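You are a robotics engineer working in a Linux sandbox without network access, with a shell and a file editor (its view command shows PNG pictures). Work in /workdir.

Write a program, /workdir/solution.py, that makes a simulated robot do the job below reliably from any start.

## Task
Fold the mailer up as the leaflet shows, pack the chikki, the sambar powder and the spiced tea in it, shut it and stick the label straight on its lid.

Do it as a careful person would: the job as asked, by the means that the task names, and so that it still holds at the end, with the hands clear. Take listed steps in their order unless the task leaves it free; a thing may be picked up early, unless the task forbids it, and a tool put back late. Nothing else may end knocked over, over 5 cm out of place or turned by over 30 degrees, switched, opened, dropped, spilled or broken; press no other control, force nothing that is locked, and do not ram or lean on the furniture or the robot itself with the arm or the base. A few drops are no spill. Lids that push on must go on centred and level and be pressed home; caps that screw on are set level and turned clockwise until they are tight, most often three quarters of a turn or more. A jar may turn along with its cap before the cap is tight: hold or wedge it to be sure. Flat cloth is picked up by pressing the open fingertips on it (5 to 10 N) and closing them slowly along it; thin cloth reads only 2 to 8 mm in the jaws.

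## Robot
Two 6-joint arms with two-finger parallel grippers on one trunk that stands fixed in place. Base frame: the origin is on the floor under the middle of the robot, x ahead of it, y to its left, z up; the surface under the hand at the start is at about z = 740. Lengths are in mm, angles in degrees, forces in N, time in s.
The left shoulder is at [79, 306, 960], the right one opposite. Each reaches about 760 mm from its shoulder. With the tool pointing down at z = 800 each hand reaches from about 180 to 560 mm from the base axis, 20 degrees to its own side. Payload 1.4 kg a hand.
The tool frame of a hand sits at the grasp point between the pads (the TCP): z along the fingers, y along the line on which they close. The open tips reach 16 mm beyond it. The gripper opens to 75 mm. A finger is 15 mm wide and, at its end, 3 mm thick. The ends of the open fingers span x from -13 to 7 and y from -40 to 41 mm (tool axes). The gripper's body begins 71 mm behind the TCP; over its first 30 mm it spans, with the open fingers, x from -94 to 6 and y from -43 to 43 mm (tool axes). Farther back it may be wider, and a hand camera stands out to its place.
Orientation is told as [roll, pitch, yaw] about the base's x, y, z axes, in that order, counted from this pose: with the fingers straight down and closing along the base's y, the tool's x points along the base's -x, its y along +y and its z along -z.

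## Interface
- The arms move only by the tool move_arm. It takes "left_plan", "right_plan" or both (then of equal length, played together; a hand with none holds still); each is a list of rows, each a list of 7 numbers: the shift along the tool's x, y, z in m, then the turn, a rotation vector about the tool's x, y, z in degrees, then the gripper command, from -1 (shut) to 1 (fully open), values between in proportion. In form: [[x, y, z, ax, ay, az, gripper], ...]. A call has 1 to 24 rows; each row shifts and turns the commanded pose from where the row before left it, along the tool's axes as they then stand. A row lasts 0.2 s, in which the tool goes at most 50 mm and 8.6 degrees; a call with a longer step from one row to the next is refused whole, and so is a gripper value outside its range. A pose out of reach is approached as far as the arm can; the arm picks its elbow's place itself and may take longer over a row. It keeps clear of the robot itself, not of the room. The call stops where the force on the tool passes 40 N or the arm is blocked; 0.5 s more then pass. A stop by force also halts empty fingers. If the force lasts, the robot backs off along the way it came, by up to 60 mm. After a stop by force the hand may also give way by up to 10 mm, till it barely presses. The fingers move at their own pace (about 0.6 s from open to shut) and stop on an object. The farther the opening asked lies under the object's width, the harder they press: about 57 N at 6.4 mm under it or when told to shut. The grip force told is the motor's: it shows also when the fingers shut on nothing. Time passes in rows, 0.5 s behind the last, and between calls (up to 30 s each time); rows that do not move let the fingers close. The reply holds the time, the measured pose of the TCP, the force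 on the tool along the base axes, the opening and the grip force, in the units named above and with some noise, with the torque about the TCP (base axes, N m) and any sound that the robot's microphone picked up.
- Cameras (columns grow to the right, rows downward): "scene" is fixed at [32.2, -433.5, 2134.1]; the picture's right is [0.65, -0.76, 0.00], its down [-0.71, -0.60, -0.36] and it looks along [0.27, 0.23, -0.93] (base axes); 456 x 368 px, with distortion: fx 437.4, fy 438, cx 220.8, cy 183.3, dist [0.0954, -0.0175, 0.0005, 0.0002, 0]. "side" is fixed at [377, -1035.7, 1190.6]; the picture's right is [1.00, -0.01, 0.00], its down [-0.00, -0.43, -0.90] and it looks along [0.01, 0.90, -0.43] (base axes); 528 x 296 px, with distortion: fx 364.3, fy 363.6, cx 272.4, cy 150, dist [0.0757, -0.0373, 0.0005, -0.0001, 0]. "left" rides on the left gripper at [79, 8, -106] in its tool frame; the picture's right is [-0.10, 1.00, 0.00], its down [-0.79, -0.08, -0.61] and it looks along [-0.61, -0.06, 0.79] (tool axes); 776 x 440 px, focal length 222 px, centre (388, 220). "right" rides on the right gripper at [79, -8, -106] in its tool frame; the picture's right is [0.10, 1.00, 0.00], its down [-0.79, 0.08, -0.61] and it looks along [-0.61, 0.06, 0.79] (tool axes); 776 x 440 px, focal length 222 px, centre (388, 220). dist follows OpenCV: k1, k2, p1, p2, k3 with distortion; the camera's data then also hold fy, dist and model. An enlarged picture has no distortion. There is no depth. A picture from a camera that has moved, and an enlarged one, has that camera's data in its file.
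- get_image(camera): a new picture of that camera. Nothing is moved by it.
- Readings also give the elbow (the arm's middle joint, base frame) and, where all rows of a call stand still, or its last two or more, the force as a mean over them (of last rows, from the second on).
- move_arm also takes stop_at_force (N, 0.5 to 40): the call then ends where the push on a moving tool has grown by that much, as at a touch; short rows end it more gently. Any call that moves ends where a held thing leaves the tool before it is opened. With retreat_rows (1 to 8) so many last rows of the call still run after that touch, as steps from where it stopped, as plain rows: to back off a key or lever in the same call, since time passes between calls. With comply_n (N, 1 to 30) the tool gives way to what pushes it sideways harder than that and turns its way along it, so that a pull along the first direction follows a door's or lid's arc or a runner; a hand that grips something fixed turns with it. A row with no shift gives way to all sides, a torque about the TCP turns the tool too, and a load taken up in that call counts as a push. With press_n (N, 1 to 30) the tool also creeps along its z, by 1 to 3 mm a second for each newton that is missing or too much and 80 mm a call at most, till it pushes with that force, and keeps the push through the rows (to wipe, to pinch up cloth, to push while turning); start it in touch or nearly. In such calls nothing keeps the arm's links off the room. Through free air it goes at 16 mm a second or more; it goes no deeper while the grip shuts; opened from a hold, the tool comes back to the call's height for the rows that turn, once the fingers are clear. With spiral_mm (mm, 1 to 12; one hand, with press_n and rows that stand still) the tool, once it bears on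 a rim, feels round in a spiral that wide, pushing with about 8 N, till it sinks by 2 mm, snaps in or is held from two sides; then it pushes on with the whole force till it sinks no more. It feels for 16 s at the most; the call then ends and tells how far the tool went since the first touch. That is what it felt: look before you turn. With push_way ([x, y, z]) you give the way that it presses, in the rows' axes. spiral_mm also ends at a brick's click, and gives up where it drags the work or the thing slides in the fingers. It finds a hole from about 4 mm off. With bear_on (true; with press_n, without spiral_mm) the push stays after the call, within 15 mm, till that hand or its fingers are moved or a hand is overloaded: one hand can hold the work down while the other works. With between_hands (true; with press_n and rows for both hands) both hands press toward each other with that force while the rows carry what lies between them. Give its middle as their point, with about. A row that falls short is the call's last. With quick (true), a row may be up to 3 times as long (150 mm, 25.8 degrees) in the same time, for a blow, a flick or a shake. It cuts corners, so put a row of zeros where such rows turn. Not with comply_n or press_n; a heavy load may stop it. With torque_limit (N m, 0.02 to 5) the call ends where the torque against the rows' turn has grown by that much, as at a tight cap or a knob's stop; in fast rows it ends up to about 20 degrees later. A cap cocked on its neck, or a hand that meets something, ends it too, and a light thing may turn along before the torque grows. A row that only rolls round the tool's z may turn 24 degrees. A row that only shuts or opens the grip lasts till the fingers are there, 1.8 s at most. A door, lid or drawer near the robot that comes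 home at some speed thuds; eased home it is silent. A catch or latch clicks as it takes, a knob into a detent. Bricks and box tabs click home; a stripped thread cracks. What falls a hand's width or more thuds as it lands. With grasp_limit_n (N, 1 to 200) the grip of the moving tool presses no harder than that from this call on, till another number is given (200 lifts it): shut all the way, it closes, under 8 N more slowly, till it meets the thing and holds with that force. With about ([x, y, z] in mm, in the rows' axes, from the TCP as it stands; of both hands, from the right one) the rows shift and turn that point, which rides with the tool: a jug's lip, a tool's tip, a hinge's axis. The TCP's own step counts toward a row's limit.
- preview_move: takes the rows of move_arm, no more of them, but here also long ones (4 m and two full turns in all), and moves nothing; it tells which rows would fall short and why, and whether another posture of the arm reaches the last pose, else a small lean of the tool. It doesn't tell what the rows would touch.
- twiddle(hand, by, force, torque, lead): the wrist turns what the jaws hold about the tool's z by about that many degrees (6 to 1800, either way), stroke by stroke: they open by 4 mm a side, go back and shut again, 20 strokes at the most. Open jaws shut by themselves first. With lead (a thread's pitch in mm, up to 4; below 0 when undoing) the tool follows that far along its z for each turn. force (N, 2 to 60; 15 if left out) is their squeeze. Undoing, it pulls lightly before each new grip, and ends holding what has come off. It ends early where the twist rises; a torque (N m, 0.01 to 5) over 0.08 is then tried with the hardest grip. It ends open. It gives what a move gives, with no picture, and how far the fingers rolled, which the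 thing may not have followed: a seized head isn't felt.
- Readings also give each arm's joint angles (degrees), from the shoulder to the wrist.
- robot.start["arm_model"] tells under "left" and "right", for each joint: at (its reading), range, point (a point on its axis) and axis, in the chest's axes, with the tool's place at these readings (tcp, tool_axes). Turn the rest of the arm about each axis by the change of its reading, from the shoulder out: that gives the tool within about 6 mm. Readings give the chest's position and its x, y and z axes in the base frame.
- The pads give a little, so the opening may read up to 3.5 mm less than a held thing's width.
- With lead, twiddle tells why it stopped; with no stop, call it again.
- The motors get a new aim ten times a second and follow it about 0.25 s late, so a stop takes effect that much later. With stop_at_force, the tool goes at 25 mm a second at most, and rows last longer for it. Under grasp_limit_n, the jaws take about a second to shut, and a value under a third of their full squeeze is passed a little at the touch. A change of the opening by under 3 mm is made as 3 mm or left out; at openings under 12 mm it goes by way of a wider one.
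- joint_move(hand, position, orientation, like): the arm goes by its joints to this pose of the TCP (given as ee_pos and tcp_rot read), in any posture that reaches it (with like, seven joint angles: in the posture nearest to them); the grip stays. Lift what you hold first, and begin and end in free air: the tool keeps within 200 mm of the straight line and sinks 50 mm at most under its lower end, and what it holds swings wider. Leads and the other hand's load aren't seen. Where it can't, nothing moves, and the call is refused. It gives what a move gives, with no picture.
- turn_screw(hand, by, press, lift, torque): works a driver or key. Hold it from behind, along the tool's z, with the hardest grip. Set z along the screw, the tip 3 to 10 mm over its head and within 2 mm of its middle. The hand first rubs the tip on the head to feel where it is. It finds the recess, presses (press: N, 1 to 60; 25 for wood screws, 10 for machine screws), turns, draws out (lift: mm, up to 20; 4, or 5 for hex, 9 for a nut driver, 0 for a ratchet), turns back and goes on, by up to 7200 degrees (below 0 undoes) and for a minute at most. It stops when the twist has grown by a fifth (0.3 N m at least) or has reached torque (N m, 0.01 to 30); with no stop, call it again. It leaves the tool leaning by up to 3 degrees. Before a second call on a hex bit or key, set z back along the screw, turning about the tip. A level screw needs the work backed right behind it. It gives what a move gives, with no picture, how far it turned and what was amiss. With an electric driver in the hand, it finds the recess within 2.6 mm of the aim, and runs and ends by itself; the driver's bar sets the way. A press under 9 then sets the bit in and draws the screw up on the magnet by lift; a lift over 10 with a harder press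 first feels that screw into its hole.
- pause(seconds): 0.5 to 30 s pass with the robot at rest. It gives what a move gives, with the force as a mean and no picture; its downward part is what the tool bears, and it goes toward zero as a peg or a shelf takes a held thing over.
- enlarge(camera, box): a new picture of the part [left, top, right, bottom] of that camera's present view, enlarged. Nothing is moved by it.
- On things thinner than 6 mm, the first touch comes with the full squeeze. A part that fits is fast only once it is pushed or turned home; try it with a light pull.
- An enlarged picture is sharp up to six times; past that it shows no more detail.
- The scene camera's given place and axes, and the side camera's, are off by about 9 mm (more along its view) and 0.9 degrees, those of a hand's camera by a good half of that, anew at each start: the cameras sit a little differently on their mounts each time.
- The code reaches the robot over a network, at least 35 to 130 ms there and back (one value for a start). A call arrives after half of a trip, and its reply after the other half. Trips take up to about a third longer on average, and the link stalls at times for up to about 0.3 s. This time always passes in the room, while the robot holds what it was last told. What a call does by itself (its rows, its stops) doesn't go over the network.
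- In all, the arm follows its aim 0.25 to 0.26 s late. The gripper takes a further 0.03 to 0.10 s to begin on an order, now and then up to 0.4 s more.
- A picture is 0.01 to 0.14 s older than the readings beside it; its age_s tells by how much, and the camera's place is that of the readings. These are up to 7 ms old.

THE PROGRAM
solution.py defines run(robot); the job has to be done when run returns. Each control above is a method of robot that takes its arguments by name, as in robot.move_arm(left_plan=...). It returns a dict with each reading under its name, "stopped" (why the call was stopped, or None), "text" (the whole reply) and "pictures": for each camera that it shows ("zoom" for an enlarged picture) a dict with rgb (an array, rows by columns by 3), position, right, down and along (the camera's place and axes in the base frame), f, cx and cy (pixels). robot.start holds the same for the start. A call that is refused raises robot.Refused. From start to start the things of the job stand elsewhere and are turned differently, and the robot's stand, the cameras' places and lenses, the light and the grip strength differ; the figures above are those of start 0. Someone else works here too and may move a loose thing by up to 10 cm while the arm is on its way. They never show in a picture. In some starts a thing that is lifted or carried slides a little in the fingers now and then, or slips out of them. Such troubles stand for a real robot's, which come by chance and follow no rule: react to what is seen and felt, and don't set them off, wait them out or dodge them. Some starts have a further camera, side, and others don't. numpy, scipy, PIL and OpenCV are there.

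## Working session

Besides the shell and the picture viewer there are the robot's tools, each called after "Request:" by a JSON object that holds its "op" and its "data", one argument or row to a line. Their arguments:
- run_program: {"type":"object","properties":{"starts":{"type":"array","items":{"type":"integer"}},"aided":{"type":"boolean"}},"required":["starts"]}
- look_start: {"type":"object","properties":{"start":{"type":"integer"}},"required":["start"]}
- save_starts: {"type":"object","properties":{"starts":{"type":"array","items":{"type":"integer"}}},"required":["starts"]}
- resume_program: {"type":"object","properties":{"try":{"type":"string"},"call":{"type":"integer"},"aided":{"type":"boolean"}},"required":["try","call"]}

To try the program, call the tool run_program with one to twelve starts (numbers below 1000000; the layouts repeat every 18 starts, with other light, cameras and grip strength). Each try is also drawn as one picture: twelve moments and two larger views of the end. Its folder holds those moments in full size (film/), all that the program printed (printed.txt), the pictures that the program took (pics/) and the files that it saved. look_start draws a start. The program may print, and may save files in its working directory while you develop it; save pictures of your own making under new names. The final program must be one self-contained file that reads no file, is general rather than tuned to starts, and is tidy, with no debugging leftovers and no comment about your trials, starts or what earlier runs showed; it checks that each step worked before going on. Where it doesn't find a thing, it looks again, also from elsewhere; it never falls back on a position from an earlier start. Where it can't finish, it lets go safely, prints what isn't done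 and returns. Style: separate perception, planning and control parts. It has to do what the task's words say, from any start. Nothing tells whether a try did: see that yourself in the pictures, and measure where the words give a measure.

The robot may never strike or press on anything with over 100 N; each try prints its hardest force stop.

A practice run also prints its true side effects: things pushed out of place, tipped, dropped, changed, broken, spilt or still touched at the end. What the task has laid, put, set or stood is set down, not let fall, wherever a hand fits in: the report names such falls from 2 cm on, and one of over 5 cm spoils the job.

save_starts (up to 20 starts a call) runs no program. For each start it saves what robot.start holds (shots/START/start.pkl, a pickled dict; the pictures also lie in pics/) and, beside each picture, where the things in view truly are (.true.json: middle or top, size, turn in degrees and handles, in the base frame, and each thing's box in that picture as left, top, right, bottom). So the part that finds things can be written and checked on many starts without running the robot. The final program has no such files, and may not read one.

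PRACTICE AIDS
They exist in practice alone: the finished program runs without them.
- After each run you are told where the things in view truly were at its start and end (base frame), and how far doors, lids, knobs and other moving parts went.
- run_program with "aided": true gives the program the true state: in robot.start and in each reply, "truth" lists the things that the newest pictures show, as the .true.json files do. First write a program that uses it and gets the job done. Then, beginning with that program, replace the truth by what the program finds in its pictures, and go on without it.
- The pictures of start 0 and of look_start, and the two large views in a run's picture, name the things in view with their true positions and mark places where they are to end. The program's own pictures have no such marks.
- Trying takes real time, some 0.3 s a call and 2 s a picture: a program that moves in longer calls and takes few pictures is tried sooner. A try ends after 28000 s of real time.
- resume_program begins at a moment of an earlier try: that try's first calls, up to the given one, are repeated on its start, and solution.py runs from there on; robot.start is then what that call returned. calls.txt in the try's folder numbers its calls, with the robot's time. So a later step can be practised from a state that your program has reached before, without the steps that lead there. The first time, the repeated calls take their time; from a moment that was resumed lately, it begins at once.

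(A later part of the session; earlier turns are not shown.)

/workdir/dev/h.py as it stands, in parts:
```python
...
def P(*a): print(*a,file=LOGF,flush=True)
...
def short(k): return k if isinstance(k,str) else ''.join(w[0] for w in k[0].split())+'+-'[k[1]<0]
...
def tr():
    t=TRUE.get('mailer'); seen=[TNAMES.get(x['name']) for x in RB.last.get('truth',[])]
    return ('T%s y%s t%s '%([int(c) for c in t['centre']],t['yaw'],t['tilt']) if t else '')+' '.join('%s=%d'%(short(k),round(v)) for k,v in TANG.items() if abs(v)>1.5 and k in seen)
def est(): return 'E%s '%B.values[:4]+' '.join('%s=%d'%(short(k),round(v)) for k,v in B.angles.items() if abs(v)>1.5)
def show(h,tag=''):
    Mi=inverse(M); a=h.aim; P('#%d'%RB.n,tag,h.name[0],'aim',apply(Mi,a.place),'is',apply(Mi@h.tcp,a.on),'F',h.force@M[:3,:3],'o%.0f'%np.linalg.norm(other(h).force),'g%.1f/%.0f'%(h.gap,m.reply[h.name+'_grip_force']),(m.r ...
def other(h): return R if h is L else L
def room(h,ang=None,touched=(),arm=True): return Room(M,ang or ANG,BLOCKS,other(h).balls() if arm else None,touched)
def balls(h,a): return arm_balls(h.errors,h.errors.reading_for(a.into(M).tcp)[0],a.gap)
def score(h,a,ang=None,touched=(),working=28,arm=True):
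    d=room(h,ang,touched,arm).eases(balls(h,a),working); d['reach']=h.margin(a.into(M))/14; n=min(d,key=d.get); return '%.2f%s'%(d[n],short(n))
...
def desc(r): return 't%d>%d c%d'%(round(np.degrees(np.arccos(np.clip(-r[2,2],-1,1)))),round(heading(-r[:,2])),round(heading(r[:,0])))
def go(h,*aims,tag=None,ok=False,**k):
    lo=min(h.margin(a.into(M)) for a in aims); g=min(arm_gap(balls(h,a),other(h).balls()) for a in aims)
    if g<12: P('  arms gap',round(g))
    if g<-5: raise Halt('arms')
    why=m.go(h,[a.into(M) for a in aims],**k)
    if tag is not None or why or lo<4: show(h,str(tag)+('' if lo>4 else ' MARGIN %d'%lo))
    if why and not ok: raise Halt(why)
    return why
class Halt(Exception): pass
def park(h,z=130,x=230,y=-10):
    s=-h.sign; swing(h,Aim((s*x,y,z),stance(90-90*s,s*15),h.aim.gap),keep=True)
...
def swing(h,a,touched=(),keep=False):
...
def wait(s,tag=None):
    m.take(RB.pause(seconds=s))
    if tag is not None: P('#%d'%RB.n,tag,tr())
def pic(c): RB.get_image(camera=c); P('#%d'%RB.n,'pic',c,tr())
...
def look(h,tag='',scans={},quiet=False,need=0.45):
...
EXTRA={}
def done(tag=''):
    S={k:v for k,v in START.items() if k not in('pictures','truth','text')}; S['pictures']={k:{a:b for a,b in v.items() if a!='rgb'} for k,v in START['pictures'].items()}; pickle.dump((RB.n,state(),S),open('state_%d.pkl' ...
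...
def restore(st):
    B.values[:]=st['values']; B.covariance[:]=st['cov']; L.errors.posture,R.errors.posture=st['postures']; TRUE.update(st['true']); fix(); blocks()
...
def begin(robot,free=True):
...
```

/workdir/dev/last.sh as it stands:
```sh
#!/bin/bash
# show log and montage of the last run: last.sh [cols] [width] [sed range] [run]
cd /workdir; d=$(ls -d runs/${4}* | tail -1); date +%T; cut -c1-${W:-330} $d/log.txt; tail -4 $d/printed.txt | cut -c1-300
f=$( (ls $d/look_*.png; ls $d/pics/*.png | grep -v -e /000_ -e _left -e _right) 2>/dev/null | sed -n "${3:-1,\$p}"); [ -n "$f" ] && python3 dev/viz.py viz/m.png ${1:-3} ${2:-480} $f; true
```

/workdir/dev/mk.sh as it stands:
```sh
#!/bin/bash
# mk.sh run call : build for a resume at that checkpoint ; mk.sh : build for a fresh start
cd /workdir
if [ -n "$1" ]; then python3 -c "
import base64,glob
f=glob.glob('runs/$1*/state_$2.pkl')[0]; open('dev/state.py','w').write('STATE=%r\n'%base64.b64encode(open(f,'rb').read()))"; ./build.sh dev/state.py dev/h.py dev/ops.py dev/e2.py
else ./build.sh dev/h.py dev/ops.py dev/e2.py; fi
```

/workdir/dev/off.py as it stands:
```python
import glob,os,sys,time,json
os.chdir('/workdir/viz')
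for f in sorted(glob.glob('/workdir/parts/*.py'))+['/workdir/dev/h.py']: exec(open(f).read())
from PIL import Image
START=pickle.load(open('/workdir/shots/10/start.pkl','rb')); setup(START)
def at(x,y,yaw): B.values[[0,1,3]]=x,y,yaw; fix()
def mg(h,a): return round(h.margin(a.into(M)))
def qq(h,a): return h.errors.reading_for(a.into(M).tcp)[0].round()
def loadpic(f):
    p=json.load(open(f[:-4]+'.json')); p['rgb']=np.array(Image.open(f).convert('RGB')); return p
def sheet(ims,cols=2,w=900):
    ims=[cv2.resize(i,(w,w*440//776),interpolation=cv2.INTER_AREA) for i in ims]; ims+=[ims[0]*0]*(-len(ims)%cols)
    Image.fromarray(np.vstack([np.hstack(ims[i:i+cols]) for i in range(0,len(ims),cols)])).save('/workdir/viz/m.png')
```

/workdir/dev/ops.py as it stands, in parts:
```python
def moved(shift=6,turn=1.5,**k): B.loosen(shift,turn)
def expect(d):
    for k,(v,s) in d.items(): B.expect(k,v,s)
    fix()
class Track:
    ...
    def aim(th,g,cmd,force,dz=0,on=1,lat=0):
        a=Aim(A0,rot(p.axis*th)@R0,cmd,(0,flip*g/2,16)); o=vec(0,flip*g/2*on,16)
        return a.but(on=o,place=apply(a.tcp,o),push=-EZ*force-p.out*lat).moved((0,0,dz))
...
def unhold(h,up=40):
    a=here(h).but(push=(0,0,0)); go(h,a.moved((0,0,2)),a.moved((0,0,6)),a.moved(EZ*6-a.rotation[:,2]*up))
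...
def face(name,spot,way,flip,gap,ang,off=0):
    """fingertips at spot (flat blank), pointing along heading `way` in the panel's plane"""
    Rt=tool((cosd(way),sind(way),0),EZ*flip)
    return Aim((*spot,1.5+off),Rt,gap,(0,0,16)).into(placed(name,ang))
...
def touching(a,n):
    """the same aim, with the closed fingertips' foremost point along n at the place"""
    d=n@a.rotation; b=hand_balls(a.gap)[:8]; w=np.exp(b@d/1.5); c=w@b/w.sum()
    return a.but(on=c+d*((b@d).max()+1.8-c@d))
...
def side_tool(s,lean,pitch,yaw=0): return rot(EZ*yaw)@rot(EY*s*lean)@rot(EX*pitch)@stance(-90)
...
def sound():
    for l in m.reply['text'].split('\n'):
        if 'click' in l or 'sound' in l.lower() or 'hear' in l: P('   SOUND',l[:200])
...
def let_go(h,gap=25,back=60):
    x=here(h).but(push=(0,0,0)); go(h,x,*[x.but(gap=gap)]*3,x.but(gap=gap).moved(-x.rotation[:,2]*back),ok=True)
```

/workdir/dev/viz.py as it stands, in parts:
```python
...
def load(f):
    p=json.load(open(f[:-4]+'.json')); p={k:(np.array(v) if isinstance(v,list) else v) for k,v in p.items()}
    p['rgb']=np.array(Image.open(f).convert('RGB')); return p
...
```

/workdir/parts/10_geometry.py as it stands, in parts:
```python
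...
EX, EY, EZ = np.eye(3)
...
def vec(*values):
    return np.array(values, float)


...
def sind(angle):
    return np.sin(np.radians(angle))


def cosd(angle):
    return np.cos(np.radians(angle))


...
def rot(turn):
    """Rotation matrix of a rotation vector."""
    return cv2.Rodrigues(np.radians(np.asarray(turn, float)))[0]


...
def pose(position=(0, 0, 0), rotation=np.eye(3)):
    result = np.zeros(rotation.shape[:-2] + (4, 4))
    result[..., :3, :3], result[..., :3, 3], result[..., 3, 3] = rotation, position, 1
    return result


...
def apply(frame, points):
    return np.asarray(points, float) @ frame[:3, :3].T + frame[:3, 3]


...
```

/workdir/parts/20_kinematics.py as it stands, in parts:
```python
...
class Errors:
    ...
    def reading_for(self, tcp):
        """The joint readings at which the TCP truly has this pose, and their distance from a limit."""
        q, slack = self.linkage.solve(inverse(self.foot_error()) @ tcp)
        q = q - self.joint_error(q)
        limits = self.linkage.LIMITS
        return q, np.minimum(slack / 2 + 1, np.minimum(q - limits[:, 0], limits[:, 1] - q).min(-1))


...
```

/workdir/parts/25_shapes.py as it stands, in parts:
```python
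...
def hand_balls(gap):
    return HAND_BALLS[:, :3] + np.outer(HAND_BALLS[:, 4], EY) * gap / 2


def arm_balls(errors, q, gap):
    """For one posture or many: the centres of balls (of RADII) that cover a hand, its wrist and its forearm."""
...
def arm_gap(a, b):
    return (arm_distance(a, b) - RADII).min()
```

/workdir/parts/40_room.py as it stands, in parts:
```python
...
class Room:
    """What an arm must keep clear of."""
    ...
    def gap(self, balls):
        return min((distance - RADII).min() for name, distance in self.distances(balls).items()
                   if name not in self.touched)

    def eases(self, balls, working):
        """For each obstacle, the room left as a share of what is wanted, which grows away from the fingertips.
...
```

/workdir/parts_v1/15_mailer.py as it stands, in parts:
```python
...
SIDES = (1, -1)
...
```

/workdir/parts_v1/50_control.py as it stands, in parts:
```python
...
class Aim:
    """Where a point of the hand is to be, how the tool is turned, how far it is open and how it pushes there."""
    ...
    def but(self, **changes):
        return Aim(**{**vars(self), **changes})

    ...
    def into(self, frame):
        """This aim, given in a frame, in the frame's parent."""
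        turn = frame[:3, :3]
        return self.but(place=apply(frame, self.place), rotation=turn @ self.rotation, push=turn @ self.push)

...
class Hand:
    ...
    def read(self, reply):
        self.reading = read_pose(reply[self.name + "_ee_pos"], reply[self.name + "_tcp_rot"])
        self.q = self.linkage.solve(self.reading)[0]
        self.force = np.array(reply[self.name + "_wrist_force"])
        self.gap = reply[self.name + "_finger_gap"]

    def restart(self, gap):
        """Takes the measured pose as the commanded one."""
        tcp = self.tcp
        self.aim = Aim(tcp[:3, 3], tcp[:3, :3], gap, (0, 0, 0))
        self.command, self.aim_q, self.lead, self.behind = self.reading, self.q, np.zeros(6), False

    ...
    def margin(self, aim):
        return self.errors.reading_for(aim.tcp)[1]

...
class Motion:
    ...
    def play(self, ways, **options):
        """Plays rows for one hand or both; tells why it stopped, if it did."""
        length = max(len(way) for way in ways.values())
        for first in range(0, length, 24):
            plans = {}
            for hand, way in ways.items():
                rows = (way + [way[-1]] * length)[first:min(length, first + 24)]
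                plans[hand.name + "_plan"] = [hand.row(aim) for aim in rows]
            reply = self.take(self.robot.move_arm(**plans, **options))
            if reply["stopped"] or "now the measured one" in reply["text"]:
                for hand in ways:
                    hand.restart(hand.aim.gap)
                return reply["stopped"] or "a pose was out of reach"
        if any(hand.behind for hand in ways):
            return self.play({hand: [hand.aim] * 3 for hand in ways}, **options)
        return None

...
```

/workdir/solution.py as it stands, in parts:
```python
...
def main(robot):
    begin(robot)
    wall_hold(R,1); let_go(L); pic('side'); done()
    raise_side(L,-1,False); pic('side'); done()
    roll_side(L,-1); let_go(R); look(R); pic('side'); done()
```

```bash
cd /workdir; W=240 dev/last.sh 3 480 '3,$p'
```

```text
12:06:43
#261 wall held r err [ 0.3 -2.3 -2.7] rot [-0.7 -1.   0.3] off [-1.2  1.7  4.1] F [ 0.1 -0.3  9.4] g8.8 T[357, 13, 742] y-87.0 t0 be-=80 t+=81 fe-=86 fe+=90 i+=100 o+=90 w-=15 be+=90
#263 pic side T[358, 14, 742] y-87.0 t0 be-=81 t+=80 fe-=86 fe+=90 i+=100 o+=90 w-=15 be+=90 front=88 lid=-28
== #263  E[359.7   8.8 738.4 -87.1] front=88 back=92 lid=-29 flap=-19 fe+=86 be+=81 o+=89 t+=90 i+=90 fe-=86 be-=79 w-=14 t-=6 i-=11
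best raise l 5 0.20 0.20t+ 0.47t+ 1.26i- 1.26i- 1.27i- 1.07reach
  DESYNC left [ 43.1  33.4 -15.8  -7.5   8.   -8.6]
#266 look scoop l q0.63/337/0 d [ 1.1  0.7 -0.4] E[359.2   9.6 738.2 -87.1] front=90 back=92 lid=-29 flap=-19 fe+=86 be+=81 o+=89 t+=90 i+=89 fe-=86 be-=80 w-=14 t-=6 i-=10 T[358, 14, 741] y-87.0 t0 t+=80 fe+=90 i+=100 o+=90 be+=90 front=88
#270 shut l err [ 1.7  0.  -1.8] rot [-0.1  0.  -0.4] off [0.1 1.  0.2] F [ 1.   0.1 -2.5] g2.1 T[358, 16, 743] y-87.0 t1 t+=80 o-=11 fe+=90 i+=100 o+=90 t-=5 be+=90 front=88 i-=24
  arms gap 7
#274  l aim [-80.2   0.6 120.1] is [-87.4  -0.5 118.8] F [-2.9 -1.  -0.5] o9 g2.1/59  T[357, 17, 744] y-86.0 t1 t+=81 fe-=89 o-=88 fe+=90 i+=100 o+=90 t-=2 w-=15 be+=90 i-=18
#277 look raised l q0.65/291/0 d [ 1.6 -0.8  0. ] E[359.5  10.1 738.3 -86.8] front=91 back=91 lid=-29 flap=-19 fe+=86 be+=81 o+=90 t+=91 i+=91 fe-=87 be-=83 w-=14 o-=44 i-=15 T[358, 17, 742] y-87.0 t0 t+=80 fe+=90 i+=100 o+=90 w-=15 be+=90 
#278 pic side T[358, 17, 742] y-87.0 t0 t+=80 fe+=90 i+=100 o+=90 w-=15 be+=90 front=88 i-=15
== #278  E[359.5  10.1 738.3 -86.8] front=91 back=91 lid=-29 flap=-19 fe+=86 be+=81 o+=90 t+=91 i+=91 fe-=87 be-=83 w-=14 o-=44 i-=15
best roll l 20 1.16 1.63robot 2.15robot 2.17robot 1.81w- 1.43w- 1.35w- 1.39w- 1.31front 1.23w- 1.16w-
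#280 look roll l q0.58/275/0 d [ 0.1  0.1 -0.3] E[359.2  10.2 738.4 -86.9] front=91 back=90 lid=-30 flap=-19 fe+=86 be+=81 o+=90 t+=91 i+=91 fe-=88 be-=83 w-=14 o-=46 t-=2 i-=14 T[358, 17, 742] y-87.0 t0 t+=80 o-=46 fe+=90 i+=100 o+=90 be+=
#285 180 l err [1.  0.4 0.4] rot [ 0.4  0.2 -0.3] off [0.8 0.2 1.5] F [-0.6  0.4  1.1] g59.8 T[358, 17, 741] y-87.0 t0 be-=90 t+=80 fe-=90 o-=90 fe+=90 i+=100 o+=90 t-=49 be+=90 i-=42
#286 200 l err [-2.1  0.4 -3.1] rot [ 0.   1.  -0.3] off [0.8 0.2 3.1] F [-1.8 -1.1  1.7] g49.3 T[358, 17, 741] y-87.0 t0 be-=90 t+=80 fe-=90 o-=90 fe+=90 i+=100 o+=90 t-=71 be+=90 i-=44
#287 220 l err [-3.5 -0.8 -2.5] rot [-0.4  1.  -0.1] off [0.8 0.2 4.3] F [-1.6 -2.3  1.7] g42.3 T[358, 17, 741] y-87.0 t0 be-=90 t+=80 fe-=89 o-=89 fe+=90 i+=100 o+=90 t-=90 be+=90 i-=43
#288 240 l err [-1.8 -1.7  1.8] rot [-0.4  0.8 -0.1] off [0.8 0.2 3.4] F [-0.5 -0.5  2.2] g32.5 T[358, 17, 741] y-87.0 t0 be-=90 t+=80 fe-=90 o-=89 fe+=90 i+=100 o+=90 t-=98 be+=90 i-=51
#290 255 l err [-1.6 -1.2  4.8] rot [-0.4  1.   0.1] off [0.8 0.2 1. ] F [0.2 0.7 8.2] g22.8 T[358, 17, 741] y-87.0 t0 be-=90 t+=80 fe-=90 o-=90 fe+=90 i+=100 o+=90 t-=92 be+=90 i-=69
#291 None l aim [-96.7 -15.7  34.8] is [-96.7 -15.7  34.8] F [ 0.1 -0.3 -0.9] o1 g9.1/7 stopped in row 2 (left hand): the held thing left the tool; the commanded pose is now the  T[358, 16, 742] y-87.0 t0 be-=90 t+=80 fe-=90 o-=90 fe+=90 i+
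#291 270 l err [-2.  -2.3  1.2] rot [-0.2  0.5 -0.1] off [0.8 0.2 0.4] F [ 0.1 -0.3 -0.9] g9.1 T[358, 16, 742] y-87.0 t0 be-=90 t+=80 fe-=90 o-=90 fe+=90 i+=100 o+=90 t-=72 be+=90 i-=108
#292 pinch l err [-1.6 -2.7  0.8] rot [-0.4  0.5 -0.1] off [0.8 0.2 0.4] F [-2.9 -2.3  4.6] g8.4 T[358, 16, 742] y-87.0 t0 be-=90 t+=80 fe-=90 o-=90 fe+=90 i+=100 o+=90 t-=72 be+=90 i-=108
#295 open l aim [-93.9  -7.8  18.9] is [-91.5  -7.3  17.8] F [-0.6 -0.8  0.2] o1 g30.1/0  T[358, 16, 742] y-87.0 t0 be-=90 t+=80 fe-=90 o-=90 fe+=90 i+=100 o+=90 t-=74 be+=90 i-=105
#296 up l aim [-93.9 -33.4  89.4] is [-93.2 -30.4  90.7] F [ 1.7  3.4 -1.1] o1 g30.1/0  T[358, 16, 742] y-87.0 t0 be-=90 t+=80 fe-=90 o-=90 fe+=90 i+=100 o+=90 t-=74 be+=90 i-=105
#297 look rolled l q0.62/187/0 d [ 2.3 -1.8 -1.8] E[358.6  11.9 738.5 -87.5] front=89 back=90 lid=-29 flap=-19 fe+=86 be+=81 o+=91 t+=90 i+=90 fe-=86 be-=83 w-=14 o-=89 t-=90 i-=90 T[358, 16, 742] y-87.0 t0 be-=90 t+=80 fe-=90 o-=90 fe+=90 
#299 look  r q0.66/215/1 d [  7.8 -15.2  -0.3] E[364.2  16.3 738.5 -87. ] front=89 back=92 lid=-32 flap=-20 fe+=88 be+=81 o+=91 t+=90 i+=90 fe-=86 be-=80 w-=13 o-=95 t-=90 i-=89 T[375, 27, 741] y-87.0 t0 be-=90 t+=80 fe-=90 o-=90 fe+=90 i+=
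#300 pic side T[375, 27, 741] y-87.0 t0 be-=90 t+=80 fe-=90 o-=90 fe+=90 i+=99 o+=90 t-=75 front=88 i-=104
== #300  E[364.2  16.3 738.5 -87. ] front=89 back=92 lid=-32 flap=-20 fe+=88 be+=81 o+=91 t+=90 i+=90 fe-=86 be-=80 w-=13 o-=95 t-=90 i-=89
```

```bash
cd /workdir; cat > dev/t6.py <<'E'
exec(open('/workdir/dev/off.py').read()); exec(open('/workdir/dev/ops.py').read())
LOGF=sys.stdout
n,st,_=pickle.load(open('/workdir/runs/054_start10/state_300.pkl','rb')); restore(st); at(360,10,-90); BLOCKS[:]=[]
ANG.update({'back':89,'flap':0,('wing',1):0,('wing',-1):0})
def ease(h,aims):
    out=[]
    for a,an,t in aims:
        d=room(h,{**ANG,**an},t,False).eases(balls(h,a),100); d['reach']=h.margin(a.into(M))/14; n=min(d,key=d.get); out.append((d[n],short(n)))
    return out
def sh(r): return ' '.join('%.2f%s'%x for x in r)
for h in (R,L):
  s=-h.sign; nm=('wing',s); res=[]
  for l0 in (-25,-10,5):
   for l1 in (-25,-10,5):
    for psi in range(0,70,10):
      for flip in SIDES:
        way=-90-s*psi; aims=[]
        for t in np.linspace(0,1,6):
            an={'lid':l0+(l1-l0)*t,nm:5+135*t}; aims.append((face(nm,(s*122,197),way,flip,3 if t else 20,{**ANG,**an}),an,[nm]))
        r=ease(h,aims); res.append((min(r)[0],l0,l1,psi,flip,sh(r)))
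  for x in sorted(res)[::-1][:5]: print(h.name,'wing %.2f'%x[0],*x[1:])
  res=[]; ANG.update({('wing',1):82,('wing',-1):82})
  for l0 in (-25,-10,5):
   for l1 in (-25,-10,5):
    for psi in range(0,70,10):
     for x in (0,30,55):
      for flip in SIDES:
        way=-90-s*psi; aims=[]
        for t in np.linspace(0,1,6):
            an={'lid':l0+(l1-l0)*t,'flap':0+108*t}; aims.append((face('flap',(s*x,272),way,flip,3 if t else 20,{**ANG,**an}),an,['flap']))
        r=ease(h,aims); res.append((min(r)[0],l0,l1,psi,x,flip,sh(r)))
  for x in sorted(res)[::-1][:6]: print(h.name,'flap %.2f'%x[0],*x[1:])
  ANG.update({('wing',1):0,('wing',-1):0})
E
time python3 dev/t6.py
```

```text
right wing 0.16 5 5 50 1 2.17flap 1.92flap 1.75flap 1.52flap 1.03flap 0.16flap
right wing 0.16 -10 5 50 1 2.17flap 1.92flap 1.75flap 1.52flap 1.03flap 0.16flap
right wing 0.16 -25 5 50 1 0.82reach 1.92flap 1.74flap 1.52flap 1.03flap 0.16flap
right wing -0.06 5 -10 50 1 2.17flap 1.92flap 1.75flap 1.52flap 1.03flap -0.06reach
right wing -0.06 -10 -10 50 1 2.17flap 1.92flap 1.74flap 1.52front 1.03flap -0.06reach
right flap 1.21 5 -25 20 30 1 1.21flap 1.26flap 1.37flap 1.49flap 1.57flap 1.23reach
right flap 1.16 5 -25 20 0 1 1.20flap 1.16flap 1.18flap 1.27flap 1.35flap 1.35flap
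right flap 1.07 5 -25 30 0 1 1.33flap 1.35flap 1.38front 1.53flap 1.57flap 1.07reach
right flap 0.99 5 -25 20 55 1 1.41flap 1.43fe+ 1.50front 1.57flap 1.57flap 0.99reach
right flap 0.80 5 -25 30 30 1 1.57flap 1.46fe+ 1.57flap 1.57flap 1.57flap 0.80reach
right flap 0.77 5 -25 10 55 1 0.77reach 1.16flap 1.30flap 1.47flap 1.56flap 1.51reach
left wing 0.16 5 -10 50 -1 2.16flap 1.92flap 1.74flap 1.52flap 1.03flap 0.16flap
left wing 0.16 -10 -10 50 -1 2.16flap 1.92flap 1.74flap 1.51front 1.03flap 0.16flap
left wing 0.16 -25 -10 50 -1 0.47reach 1.92flap 1.74flap 1.51fe- 1.03flap 0.16flap
left wing 0.16 5 5 50 -1 2.16flap 1.92flap 1.74flap 1.52flap 1.03flap 0.16flap
left wing 0.16 -10 5 50 -1 2.16flap 1.92flap 1.74flap 1.52flap 1.03flap 0.16flap
left flap 1.17 5 -25 20 30 -1 1.20flap 1.25flap 1.35flap 1.47flap 1.57flap 1.17reach
left flap 1.16 5 -25 20 0 -1 1.20flap 1.16flap 1.17flap 1.24flap 1.33flap 1.33flap
left flap 1.02 5 -25 30 0 -1 1.32flap 1.34flap 1.39flap 1.49flap 1.57flap 1.02reach
left flap 0.94 5 -25 20 55 -1 1.39reach 1.43fe- 1.51front 1.57flap 1.57flap 0.94reach
left flap 0.76 5 -25 10 55 -1 0.76reach 1.16flap 1.28flap 1.43flap 1.53flap 1.44reach
left flap 0.76 5 -25 30 30 -1 1.55flap 1.43fe- 1.57flap 1.57flap 1.57flap 0.76reach
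real	0m13.366s
user	0m13.247s
sys	0m0.108s
```

```bash
cd /workdir; cat >> dev/ops.py <<'E'
def eases_of(h,aims,rm,working):
    q,mar=h.errors.reading_for(np.array([a.into(M).tcp for a in aims]))
    return np.min([mar/14,*rm.eases(arm_balls(h.errors,q,aims[0].gap),working).values()],0)
def pinch_hold(h,sweep,angles,N=12):
    o=other(h); swept=np.array([balls(o,a) for a in sweep]); s=-h.sign; C=[]
    walls=['front',('outer',s),('top',s),('inner',s),('front ear',s),('back ear',s)]
    if EXTRA.get('held')==h.name and arm_gap(h.balls(),swept)>15 and min(room(h,{**ANG,**an},walls+['base','table'],False).gap(h.balls()) for an in angles)>6: return
    if EXTRA.get('held'): let_go(L if EXTRA['held']=='left' else R); EXTRA['held']=None
    for flip in SIDES:
        for t in range(-45,46,15):
            C+=[face('front',(s*x,-100),90+t,flip,0,ANG) for x in (30,55,70)]+[face(('outer',s),(s*139,y),90+s*90+t,flip,0,ANG,3.4) for y in (-35,-15,10)]
    e=np.min([eases_of(h,[a.but(gap=12) for a in C],Room(M,{**ANG,**an},BLOCKS,swept if i==0 else None,walls),40) for i,an in enumerate(angles)],0)
    e=np.minimum(e,eases_of(h,[a.but(gap=30).moved(-a.rotation[:,2]*30) for a in C],room(h,None,walls,False),40))
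    v=np.minimum(e,1.4)-0.5*(1+np.array([a.rotation[2,2] for a in C])); a=C[v.argmax()]; P('pinch hold',h.name[0],'%.2f'%e[v.argmax()],a.place,desc(a.rotation))
    g=lambda gap,out=0:a.but(gap=gap).moved(-a.rotation[:,2]*out)
    swing(h,g(30,50)); T=Track(h); T(g(30,32)); T(g(30),gain=0.5); T(*[g(0)]*4,g(0).but(push=(0,0,-N)),gain=0); EXTRA['held']=h.name
def bend(h,name,spots,ways,top,hold,lids=(-25,-10,5)):
    th=ANG[name]; l00=ANG['lid']; rest=0.635*(top-10.6); ts=np.linspace(0,1,7)
    def g(k,l,t,gap=0,out=0):
        spot,way,flip=k[:3]; return face(name,vec(*spot)-out*vec(cosd(way),sind(way)),way,flip,gap,{**ANG,'lid':l,name:t})
    def path(k): return [(l00,th)]+[(np.interp(t,(0,.35,1),(l00,k[3],k[4])),th+(top-th)*t) for t in ts[1:]]
    def opts(k): return [(g(k,l00,th,20,35),{},[name],100)]+[(g(k,l,t,3),{'lid':l,name:t},[name],100) for l,t in path(k)]+[(g(k,k[4],rest,20,35),{'lid':k[4],name:rest},[name],100)]
    O={(sp,w,f,a,b):None for sp in spots for w in ways for f in SIDES for a in lids for b in lids}
    keys=list(O); oo=[opts(k) for k in keys]; least=np.full(len(keys),1.3)
    for i in range(len(oo[0])):
        groups={}
        for j,o in enumerate(oo): groups.setdefault(tuple(o[i][1].values()),[]).append(j)
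        for js in groups.values(): least[js]=np.minimum(least[js],eases_of(h,[oo[j][i][0] for j in js],room(h,{**ANG,**oo[js[0]][i][1]},[name],False),100))
    j=(least-np.array([abs(k[3]-l00)+abs(k[4]-k[3]) for k in keys])/200).argmax(); k=keys[j]; P('bend',short(name),h.name[0],k,*[score(h,a,{**ANG,**an},t,w,False) for a,an,t,w in oo[j]])
    pinch_hold(other(h),[o[0] for o in oo[j][::2]+oo[j][-2:]],[o[1] for o in oo[j][1::3]])
    swing(h,g(k,l00,th,22,55),keep=True); look(h,'bend',quiet=True); th,l00=ANG[name],ANG['lid']; T=Track(h); T(g(k,l00,th,22,35)); T(g(k,l00,th,22),tag='at',step=20,gain=0.5); T(*[g(k,l00,th)]*3,gain=0,tag='shut')
    p=path(k)
    for i in (0,2,4): T(*[g(k,*x) for a,b in zip(p[i:i+2],p[i+1:i+3]) for x in np.linspace(a,b,5)[1:]],gain=0.3,tag=round(p[i+2][1]),turn=7)
    wait(hold); show(h); off=T.off
    T(*[g(k,k[4],t) for t in np.linspace(top,rest,9)[1:]],gain=0,turn=7,tag='back')
    go(h,*[g(k,k[4],rest,22)]*3,g(k,k[4],rest,22,50),ok=True); expect({name:(rest,8),'lid':((k[4]+l00)/2,8)}); moved(2,1); look(h,'bent')
def seat(h,s):
    a=touching(Aim((s*94.8,-15,66),side_tool(s,0,10),0),-EZ); swing(h,a.moved((0,0,40))); look(h,'seat'); T=Track(h); T(a.moved((0,0,10))); T(a,a.but(push=(0,0,-12)),step=4,gain=0,tag='seated'); sound(); unhold(h); show(h)
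E
cat > dev/e2.py <<'E'
def main(robot):
    begin(robot)
    moved(15,3); look(R); seat(L,-1); park(L); seat(R,1); park(R); done()
    bend(R,('wing',1),[(122,197)],range(-160,-119,5),138,4); done()
    let_go(L); EXTRA['held']=None
    bend(L,('wing',-1),[(-122,197)],range(-60,-19,5),138,4); pic('side'); done()
    bend(L,'flap',[(-x,272) for x in (0,30,55)],range(-90,-39,10),108,4); pic('side'); done()
E
python3 - <<'E'
s=open('/workdir/parts/50_control.py').read()
s=s.replace("""                for hand in ways:
                    hand.restart(hand.aim.gap)""","""                for hand in self.hands if reply["stopped"] else ways:
                    hand.restart(hand.aim.gap)""")
open('/workdir/parts/50_control.py','w').write(s)
s=open('/workdir/dev/h.py').read()
s=s.replace("    if why and not ok: raise Halt(why)\n    return why\nclass","    if why: P('   TEXT',m.reply['stopped'],'|',' '.join(l for l in m.reply['text'].split('\\n') if ':' not in l or 'heard' in l)[:300])\n    if why and not ok: raise Halt(why)\n    return why\nclass")
open('/workdir/dev/h.py','w').write(s)
E
dev/mk.sh 054 300; sed -i 's/^    begin(robot)$/    begin(robot); [m.resync(h) for h in m.hands]/' dev/e2.py; dev/mk.sh 054 300
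```

```text
(no output)
```

Request:
{"op": "resume_program", "data": {
  "try": "054_start10",
  "call": 300,
  "aided": true
}}

```text
start 10: the program ran to its end; ended at 647 s after 68 calls; force stops 0; side effects: none; picture: runs/055_start10/film.png
truly, at the start (base frame, mm): mailer middle [391.0, -20.0, 741.0], turned -73.0 degrees; chikki middle [373.0, -516.0, 749.0], turned -139.0 degrees; mailer inside top [395.0, -19.0, 743.0], turned -73.0 degrees; sambar powder middle [370.0, 331.0, 751.0], turned 179.0 degrees; spiced tea middle [294.0, -304.0, 751.0], turned -154.0 degrees; label middle [545.0, -311.0, 815.0], turned -74.0 degrees; mailer right front ear middle [341.0, -162.0, 741.0], turned to -0.0 degrees (shut 90.0, open 0.0); mailer right wall top middle [439.0, -178.0, 741.0], turned to 0.0 degrees (shut 90.0, open 0.0); mailer right inner wall middle [449.0, -210.0, 741.0], turned to 0.0 degrees (shut 90.0, open 0.0); mailer right outer wall middle [429.0, -144.0, 741.0], turned to -0.0 degrees (shut 90.0, open 0.0); mailer left inner wall middle [333.0, 170.0, 741.0], turned to 0.0 degrees (shut 90.0, open 0.0); mailer front wall middle [304.0, -46.0, 741.0], turned to 0.0 degrees (shut 90.0, open 0.0); mailer left wall top middle [343.0, 138.0, 741.0], turned to 0.0 degrees (shut 90.0, open 0.0); mailer right back ear middle [511.0, -110.0, 741.0], turned to 0.0 degrees (shut 90.0, open 0.0); label feeder middle [581.0, -300.0, 777.0], turned -74.0 degrees; mailer left outer wall middle [353.0, 104.0, 741.0], turned to -0.0 degrees (shut 90.0, open 0.0)
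truly, at the end (base frame, mm): mailer middle [378.0, 50.0, 741.0], turned -111.0 degrees; chikki middle [373.0, -516.0, 749.0], turned -139.0 degrees; mailer inside top [382.0, 49.0, 743.0], turned -111.0 degrees; sambar powder middle [370.0, 331.0, 751.0], turned 179.0 degrees; spiced tea middle [294.0, -304.0, 751.0], turned -154.0 degrees; label middle [545.0, -311.0, 815.0], turned -74.0 degrees; mailer right front ear middle [313.0, -27.0, 772.0], turned to 89.5 degrees (shut 90.0, open 0.0); mailer right outer wall middle [343.0, -42.0, 773.0], turned to 89.6 degrees (shut 90.0, open 0.0); mailer right inner wall middle [346.0, -35.0, 775.0], turned to 99.1 degrees (shut 90.0, open 0.0); mailer right wall top middle [344.0, -38.0, 805.0], turned to 80.1 degrees (shut 90.0, open 0.0); mailer tuck flap middle [480.0, 11.0, 936.0], turned to -19.6 degrees (shut 90.0, open 0.0); mailer lid middle [449.0, 24.0, 859.0], turned to -17.9 degrees (shut 90.0, open 0.0); mailer left lid wing middle [483.0, 128.0, 862.0], turned to 15.2 degrees (shut 90.0, open 0.0); mailer right lid wing middle [396.0, -62.0, 866.0], turned to 58.4 degrees (shut 90.0, open 0.0); mailer front wall middle [323.0, 72.0, 773.0], turned to 89.4 degrees (shut 90.0, open 0.0); mailer back wall middle [433.0, 30.0, 773.0], turned to 90.6 degrees (shut 90.0, open 0.0)
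truly, parts that move: mailer right front ear turns from 90 (shut) to 0 (open) degrees: -0 at the start, -0 to 90 on the way, 89.5 at the end; mailer right wall top turns from 90 (shut) to 0 (open) degrees: 0 at the start, 0 to 81 on the way, 80.1 at the end; mailer right inner wall turns from 90 (shut) to 0 (open) degrees: 0 at the start, 0 to 100.2 on the way, 99.1 at the end; mailer right outer wall turns from 90 (shut) to 0 (open) degrees: -0 at the start, -0 to 90.4 on the way, 89.6 at the end; mailer left inner wall turns from 90 (shut) to 0 (open) degrees: 0 at the start, 0 to 108 on the way, 98.4 at the end; mailer front wall turns from 90 (shut) to 0 (open) degrees: 0 at the start, 0 to 89.4 on the way, 89.4 at the end; mailer left wall top turns from 90 (shut) to 0 (open) degrees: 0 at the start, -0.5 to 98.3 on the way, 80.8 at the end; mailer right back ear turns from 90 (shut) to 0 (open) degrees: 0 at the start, 0 to 0 on the way, 0 at the end
```

```bash
cd /workdir; sed -i "s/if abs(v)>1.5 and k in seen)/if abs(v)>1.5 and k in seen and k not in EXTRA.get('mute',()))/; s/for k,v in B.angles.items() if abs(v)>1.5)/for k,v in B.angles.items() if abs(v)>1.5 and k not in EXTRA.get('mute',()))/" dev/h.py; W=300 dev/last.sh 3 480 '3,$p' | sed -E 's/ (fe|be|o)[+-]=-?[0-9]+//g'
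```

```text
12:16:51
#303 look  r q0.70/220/0 d [-0.6 -1.3  0.5] E[366.8  15.7 738.5 -87.3] front=89 back=93 lid=-32 flap=-20 t+=91 i+=90 w-=12 t-=90 i-=88 T[375, 27, 741] y-87.0 t0 t-=75 t+=80 i-=104 i+=99 front=88
#305 look seat l q0.68/211/0 d [  9.1 -10.7  -1.1] E[373.9  22.8 738.4 -87.8] front=89 back=91 lid=-30 flap=-20 t+=92 i+=90 w-=14 t-=90 i-=89 T[375, 27, 741] y-87.0 t0 t-=75 t+=80 i-=104 i+=99 front=88 w-=15
#307 seated l err [-1.2 -2.7 -3.4] rot [-0.4  0.7 -0.1] off [ 0.8 -0.5  1.2] F [ 1.7  1.3 12.3] g0.0 T[375, 27, 741] y-87.0 t0 t-=81 t+=80 i-=99 i+=99 front=89 w-=15
   SOUND heard: click, click
#308  l aim [-94.  -22.4 112.6] is [-93.4 -21.3 114. ] F [-2.  -1.7 -2.3] o1 g0.0/43  T[375, 27, 741] y-87.0 t0 t-=81 t+=80 i-=99 i+=99 front=89 w-=15
#311 look seat r q0.77/161/0 d [-0.1 -0.9 -0.2] E[374.3  23.  738.4 -87.8] front=89 back=92 lid=-29 flap=-20 t+=92 i+=90 w-=14 t-=91 i-=89 T[375, 27, 741] y-87.0 t0 t-=81 t+=80 i+=99 front=89 w-=15 lid=-26 back=90
#313 seated r err [ 1.9 -1.9 -1.9] rot [-1.2 -0.3 -0. ] off [0.1 2.5 1.7] F [ 2.1 -2.7 11.6] g0.0 T[375, 27, 741] y-87.0 t0 t-=81 t+=80 i+=99 front=89 w-=15 lid=-26 back=90
#314  r aim [ 94.9 -19.4 113.1] is [ 95.1 -18.4 114.1] F [ 1.1 -1.  -0.9] o1 g0.0/44  T[375, 27, 741] y-87.0 t0 t-=81 t+=80 i+=99 front=89 w-=15 lid=-26 back=90
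== #315  E[374.3  23.  738.4 -87.8] front=89 back=92 lid=-29 flap=-20 t+=92 i+=90 w-=14 t-=91 i-=89
bend w+ r ((122, 197), -160, 1, -25, -10) -1.02reach 0.20reach 2.06reach 3.33w+ 2.46fe+ 1.66front 1.51front -0.41reach 1.94front
pinch hold l 0.11 [-70.  -58.9  44. ] t45>180 c0
swing margin right -25 [ -0.   73.1  30.7 112.7  70.1 -99. ]
#322 look bend r q0.29/254/7 d [0. 0. 0.] E[374.3  23.  738.4 -87.8] front=89 back=92 lid=-29 flap=-20 t+=92 i+=90 w-=14 t-=91 i-=89 T[403, -19, 741] y-76.0 t0 t-=81 t+=80 i-=98 i+=99 front=89 lid=-26
#324 None MARGIN -14 r aim [154.9 100.4 140.5] is [154.9 142.8 123.3] F [0.6 2.3 0.2] o5 g22.0/0  T[402, -16, 741] y-76.0 t0 t-=81 t+=80 i-=98 i+=99 lid=-26 flap=-20
#325 at r err [ -2.2 -30.1  10.9] rot [ 0.3 -0.3 -0. ] off [  1.1 -15.    8.3] F [ 1.3  5.3 -1.3] g22.0 T[356, 10, 741] y-89.0 t0 t-=81 t+=80 i-=98 i+=99 front=89 lid=-25 flap=-20
#326 shut r err [ -0.3 -14.8   6.5] rot [ 0.4 -0.3  0.3] off [  1.1 -15.    8.3] F [-1.3 -1.9  0.4] g2.1 T[356, 8, 742] y-89.0 t0 t-=81 t+=80 i-=98 i+=99 front=89 w+=-3 lid=-27 flap=-20
#327 46 r err [ -0.4 -17.1  10.2] rot [-0.2  0.9  0.7] off [ 1.2 -9.8  5.2] F [ 0.5  1.8 -0.1] g2.1 T[356, 19, 748] y-100.0 t4 t-=81 t+=80 i-=98 i+=99 front=89 w+=31 lid=-23 flap=-20
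#328 92 r err [-1.1 -8.8  8.8] rot [ 0.8  1.  -0.1] off [ 1.6 -7.2  2.6] F [ 2.6 -0.9 -0.5] g2.1 T[365, 40, 747] y-103.0 t3 t-=81 t+=80 i-=98 i+=99 front=89 w+=75 lid=-14 flap=-20
#330 None MARGIN -5 r aim [ 62.5  39.8 144.9] is [ 51.7  52.3 147.4] F [ 2.4 -0.5  2.4] o5 g2.1/59  T[385, 66, 742] y-101.0 t0 t-=81 t+=80 i-=98 i+=99 front=89 w+=123 lid=-6 flap=-20
#330 138 r err [-9.3  5.4  5.1] rot [2.9 2.6 0.9] off [ 4.4 -8.8  1.1] F [ 2.4 -0.5  2.4] g2.1 T[385, 66, 742] y-101.0 t0 t-=81 t+=80 i-=98 i+=99 front=89 w+=123 lid=-6 flap=-20
#331  r aim [ 62.5  39.8 144.9] is [ 51.6  52.3 147.3] F [ 2.7 -1.6  2.3] o5 g2.1/59  T[386, 66, 741] y-102.0 t0 t-=81 t+=80 i-=98 i+=99 front=89 w+=122 lid=-6 flap=-20
#332 back r err [-0.5 -7.4  5.3] rot [ 0.4  1.9 -0.1] off [ 4.4 -8.8  1.1] F [-1.6  2.  -1.1] g2.1 T[378, 45, 743] y-110.0 t1 t-=81 t+=80 i-=98 i+=99 front=89 w+=58 lid=-9 flap=-20
#334 look bent r q0.23/245/0 d [0. 0. 0.] E[374.3  23.  738.4 -87.8] front=89 back=92 lid=-20 flap=-20 w+=81 t+=92 i+=90 w-=14 t-=91 i-=89 T[377, 45, 741] y-110.0 t0 t-=81 t+=80 i-=98 i+=99 front=89 w+=58 lid=-18
== #334  E[374.3  23.  738.4 -87.8] front=89 back=92 lid=-20 flap=-20 w+=81 t+=92 i+=90 w-=14 t-=91 i-=89
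bend w- l ((-122, 197), -45, -1, -10, 5) 1.50reach 1.70flap 1.90flap 2.04flap 1.88fe- 1.67front 1.43front 0.83reach 1.86front
pinch hold r 0.05 [ 70.  -58.9  44. ] t45>0 c180
#343 look bend l q0.21/262/3 d [0. 0. 0.] E[374.3  23.  738.4 -87.8] front=89 back=92 lid=-20 flap=-20 w+=81 t+=92 i+=90 w-=14 t-=91 i-=89 T[378, 50, 741] y-111.0 t0 t-=81 t+=80 i-=98 i+=99 front=89 w-=15 w+=58
#345 at l err [ 1.8 -0.6 -0.5] rot [ 0.   0.2 -0.2] off [ 0.8  0.5 -0.7] F [0.  5.3 1.7] g22.0 T[378, 50, 741] y-111.0 t0 t-=81 t+=80 i-=98 i+=99 w-=15 lid=-18
#346 shut l err [-0.3 -0.6 -2.1] rot [-0.3  0.1 -0. ] off [ 0.8  0.5 -0.7] F [-0.3 -0.3 -0.2] g0.0 T[378, 50, 741] y-111.0 t0 t-=81 t+=80 i-=98 i+=99 w-=15 lid=-18
#347 55 l err [0.7 1.1 1.4] rot [-0.  -0.4 -0. ] off [ 0.6  0.1 -1.1] F [1.3 4.2 0.5] g0.0 T[378, 50, 741] y-111.0 t0 t-=81 t+=80 i-=98 i+=99 w-=15 lid=-18
#348 97 l err [ 0.6  0.4 -0.9] rot [ 0.1  0.1 -0.1] off [ 0.4  0.  -0.8] F [-3.  -3.  -0.6] g0.0 T[378, 50, 741] y-111.0 t0 t-=81 t+=80 i-=98 i+=99 w-=15 lid=-18
  arms gap 3
#349 138 l err [ 1.7 -0.5 -1.4] rot [0.  0.1 0.1] off [-0.1  0.2 -0.4] F [-3.6 -1.2 -0.7] g0.0 T[378, 50, 741] y-111.0 t0 t-=81 t+=80 i-=98 i+=99 front=89 w-=15 lid=-18 flap=-20
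#350  l aim [-60.6  27.1 135.9] is [-59.   26.9 135.6] F [-2.6  0.1 -0.4] o1 g0.0/46  T[378, 50, 741] y-111.0 t0 t-=81 t+=80 i-=98 i+=99 front=89 w-=15 lid=-18 flap=-20
#351 back l err [ 0.2  0.2 -0.3] rot [0.  0.1 0.1] off [-0.1  0.2 -0.4] F [ 0.   0.9 -1.6] g0.0 T[378, 50, 741] y-111.0 t0 t-=81 t+=80 i-=98 i+=99 front=89 w-=15 lid=-18
#353 look bent l q0.26/237/1 d [0. 0. 0.] E[374.3  23.  738.4 -87.8] front=89 back=92 lid=-7 flap=-20 w+=81 t+=92 i+=90 w-=81 t-=91 i-=89 T[378, 50, 741] y-111.0 t0 t-=81 t+=80 i-=98 i+=99 front=89 w-=15 w+=58 lid=-18
#354 pic side T[378, 50, 741] y-111.0 t0 t-=81 t+=80 i-=98 i+=99 front=89 w-=15 w+=58 lid=-18
== #354  E[374.3  23.  738.4 -87.8] front=89 back=92 lid=-7 flap=-20 w+=81 t+=92 i+=90 w-=81 t-=91 i-=89
bend flap l ((0, 272), -40, 1, -25, -25) 0.18reach -0.06reach -0.11reach -0.08reach 0.04reach 0.08w- -0.35w- -0.33w- 0.50reach
swing margin left -4 [  -8.    49.1   55.8   92.   -50.7 -109.3]
#357 look bend l q0.28/132/1 d [0. 0. 0.] E[374.3  23.  738.4 -87.8] front=89 back=92 lid=-7 flap=-20 w+=81 t+=92 i+=90 w-=81 t-=91 i-=89 T[378, 50, 741] y-111.0 t0 t-=81 t+=80 i+=99 front=89 w-=15 w+=58 lid=-18 back=91 flap=-20
#358 None MARGIN 2 l aim [-26.8  97.1 230. ] is [-26.6  98.8 229.7] F [0.  8.  0.1] o2 g22.0/0  T[378, 50, 741] y-111.0 t0 t-=81 t+=80 i+=99 front=89 w-=15 w+=58 lid=-18 back=91 flap=-20
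#359 None MARGIN 0 l aim [ -0.2  85.6 210.2] is [ -1.2  85.6 211.3] F [-1.1  7.6  0.3] o2 g22.0/0  T[378, 50, 741] y-111.0 t0 t-=81 t+=80 i+=99 front=89 w-=15 w+=58 lid=-18 back=91 flap=-20
#359 at l err [-1.2 -1.4  1.3] rot [ 1.3 -0.6 -1.1] off [ 0.4 -0.7 -0.4] F [-1.1  7.6  0.3] g22.0 T[378, 50, 741] y-111.0 t0 t-=81 t+=80 i+=99 front=89 w-=15 w+=58 lid=-18 back=91 flap=-20
#360 None MARGIN -1 l aim [  0.4  86.3 209.6] is [  0.6  87.  211. ] F [-0.5 -0.7 -0.2] o1 g0.0/44  T[378, 50, 741] y-111.0 t0 t-=81 t+=80 i+=99 front=89 w-=15 w+=58 lid=-18 back=91 flap=-20
#360 shut l err [0.6 0.  1.1] rot [ 1.6 -0.8 -1.1] off [ 0.4 -0.7 -0.4] F [-0.5 -0.7 -0.2] g0.0 T[378, 50, 741] y-111.0 t0 t-=81 t+=80 i+=99 front=89 w-=15 w+=58 lid=-18 back=91 flap=-20
#361 None MARGIN -1 l aim [  0.4 103.4 204.7] is [ -0.  101.2 205.4] F [ 0.8  4.1 -0.4] o1 g0.0/45  T[378, 50, 741] y-111.0 t0 t-=81 t+=80 i+=99 front=89 w-=15 w+=58 lid=-18 back=91 flap=-20
#361 22 l err [-0.  -2.8  0.2] rot [ 1.  -0.1 -1. ] off [ 0.5  0.2 -0.5] F [ 0.8  4.1 -0.4] g0.0 T[378, 50, 741] y-111.0 t0 t-=81 t+=80 i+=99 front=89 w-=15 w+=58 lid=-18 back=91 flap=-20
#362 None MARGIN -1 l aim [  0.5  82.  195.2] is [ -0.2  81.5 195.2] F [ 0.6  0.5 -0.2] o1 g0.0/46  T[378, 50, 741] y-111.0 t0 t-=81 t+=80 i+=99 front=89 w-=15 w+=58 lid=-18 back=91 flap=-20
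#362 65 l err [-0.2 -0.3 -0.5] rot [-0.3 -0.2 -0.2] off [ 0.5  0.2 -0.3] F [ 0.6  0.5 -0.2] g0.0 T[378, 50, 741] y-111.0 t0 t-=81 t+=80 i+=99 front=89 w-=15 w+=58 lid=-18 back=91 flap=-20
#363 108 l err [-0.2 -1.5 -2.4] rot [-0.5 -0.1  0.2] off [0.6 0.7 0.4] F [-0.3  0.2  1.3] g0.0 T[378, 50, 741] y-111.0 t0 t-=81 t+=80 i+=99 front=89 w-=15 w+=58 lid=-18 back=91 flap=-20
#364  l aim [  0.5  70.1 172.5] is [ -0.1  68.1 170.3] F [-0.8  0.5 -0.1] o1 g0.0/46  T[378, 50, 741] y-111.0 t0 t-=81 t+=80 i+=99 front=89 w-=15 w+=58 lid=-18 back=91 flap=-20
#365 back l err [0.2 0.2 1.4] rot [ 0.2 -0.1 -0.1] off [0.6 0.7 0.4] F [ 0.4 -0.7 -3.1] g0.0 T[378, 50, 741] y-111.0 t0 t-=81 t+=80 i+=99 front=89 w-=15 w+=58 lid=-18 back=91 flap=-20
#367 look bent l q0.55/252/1 d [-4.7 -3.6 -2.3] E[ 381.5   41.1  738.3 -103.3] base=2 front=90 back=90 lid=-21 flap=62 w+=64 t+=91 i+=90 w-=81 t-=91 i-=89 T[378, 50, 741] y-111.0 t0 t+=80 i+=99 front=89 w-=15 w+=58 lid=-18 back=91 flap=-20
#368 pic side T[378, 50, 741] y-111.0 t0 t+=80 i+=99 front=89 w-=15 w+=58 lid=-18 back=91 flap=-20
== #368  E[ 381.5   41.1  738.3 -103.3] base=2 front=90 back=90 lid=-21 flap=62 w+=64 t+=91 i+=90 w-=81 t-=91 i-=89
```

```bash
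cd /workdir; cat > dev/t6.py <<'E'
exec(open('/workdir/dev/off.py').read()); exec(open('/workdir/dev/ops.py').read())
LOGF=sys.stdout
n,st,_=pickle.load(open('/workdir/runs/055_start10/state_315.pkl','rb')); restore(st); at(360,10,-90); BLOCKS[:]=[]
ANG.update({'back':90,'flap':0,('wing',1):0,('wing',-1):0,'lid':-15})
h=R; s=1; nm=('wing',1); top=138
lids=(-35,-20,-5,10); keys=[(psi,f) for psi in range(20,75,5) for f in SIDES]; ts=np.linspace(0,1,6)
A={};C={}
for l in lids:
  for i,t in enumerate(ts):
    an={**ANG,'lid':l,nm:top*t}; aims=[face(nm,(s*122,197),-90-s*psi,f,3,an) for psi,f in keys]; A[l,i]=np.array([a.tcp for a in aims])
    q,_=h.errors.reading_for(M@A[l,i]); b=arm_balls(h.errors,q,3); b[:,-10:]=3000
    hb=apply(M,hand_balls(3)@np.swapaxes(A[l,i][:,:3,:3],-1,-2)+A[l,i][:,None,:3,3]); b[:,:-10]=hb
    d=Room(M,an,[],None,[nm]).eases(b,100); d.pop('robot'); C[l,i]=np.min(list(d.values()),0)
for hh in (R,L):
 for yaw in (-130,-110,-90,-70,-50,-30):
  row=[]
  for x in (300,330,360,400):
   for y in (-80,0,80):
    F=pose((x,y,740),rot(EZ*yaw)); e=np.array([[np.minimum(hh.errors.reading_for(F@A[l,i])[1]/14,C[l,i]) for i in range(6)] for l in lids])
    best=e.max(0).min(0); k=best.argmax(); row.append('%5.2f/%d%s'%(best[k],keys[k][0],'+-'[keys[k][1]<0]))
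  print(hh.name[0],yaw,*row)
E
time python3 dev/t6.py
```

```text
r -130 -0.05/45+ -0.45/25+ -0.45/25+ -0.19/45+ -0.45/25+ -0.46/25+ -0.32/40+ -0.45/25+ -0.52/20+ -0.40/40+ -0.45/25+ -0.81/20+
r -110  0.23/50+ -0.32/40+ -0.45/25+  0.12/50+ -0.30/45+ -0.45/25+  0.27/50+ -0.32/40+ -0.45/25+  0.27/50+ -0.39/40+ -0.45/25+
r -90  0.73/60+  0.46/55+ -0.32/40+  0.73/60+  0.52/55+ -0.18/45+  0.73/60+  0.52/55+ -0.02/45+  0.73/60+  0.52/55+  0.01/50+
r -70  0.25/50+  0.69/60+  0.87/65+ -0.02/45+  0.52/55+  1.06/70+ -0.02/45+  0.52/55+  1.06/70+ -0.02/45+  0.52/55+  0.95/70+
r -50 -0.45/25+ -0.10/45+  0.27/50+ -0.45/25+ -0.23/45+  0.22/50+ -0.45/25+ -0.32/40+ -0.32/40+ -0.45/25+ -0.45/25+ -0.45/25+
r -30 -0.59/20+ -0.45/25+ -0.45/25+ -0.98/20+ -0.50/25+ -0.57/20+ -1.08/20+ -0.52/20+ -1.03/20+ -1.21/20+ -0.91/20+ -2.17/20+
l -130 -0.92/20+ -0.52/20+ -0.45/25+ -1.04/20+ -0.46/25+ -0.45/25+ -1.38/20+ -0.45/25+ -0.45/25+ -1.90/20+ -0.45/25+ -0.32/40+
l -110 -2.17/20+ -1.72/20+ -0.96/20+ -2.53/20+ -1.48/20+ -1.09/20+ -2.93/20+ -1.26/20+ -0.85/20+ -3.54/20+ -1.18/20+ -0.55/20+
l -90 -3.15/20+ -2.24/20+ -2.06/20+ -3.59/20+ -2.63/20+ -1.98/20+ -4.08/20+ -2.43/20+ -1.91/20+ -4.79/20+ -2.53/20+ -1.77/20+
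l -70 -4.20/20+ -3.08/20+ -2.48/20+ -4.18/20+ -2.94/20+ -2.49/20+ -4.74/20+ -3.53/20+ -2.38/20+ -5.55/20+ -3.43/20+ -2.90/20+
l -50 -3.63/20+ -2.87/20+ -2.00/20- -4.25/20+ -3.06/20+ -2.57/20+ -4.89/20+ -3.76/20+ -2.70/20+ -5.79/20+ -4.39/20+ -3.17/20+
l -30 -3.13/20+ -2.88/30+ -1.82/20- -3.39/25+ -2.89/25+ -2.59/20+ -3.60/20+ -2.96/20+ -2.56/20+ -4.84/20+ -3.73/20+ -3.27/20+
real	0m1.574s
user	0m1.581s
sys	0m0.057s
```

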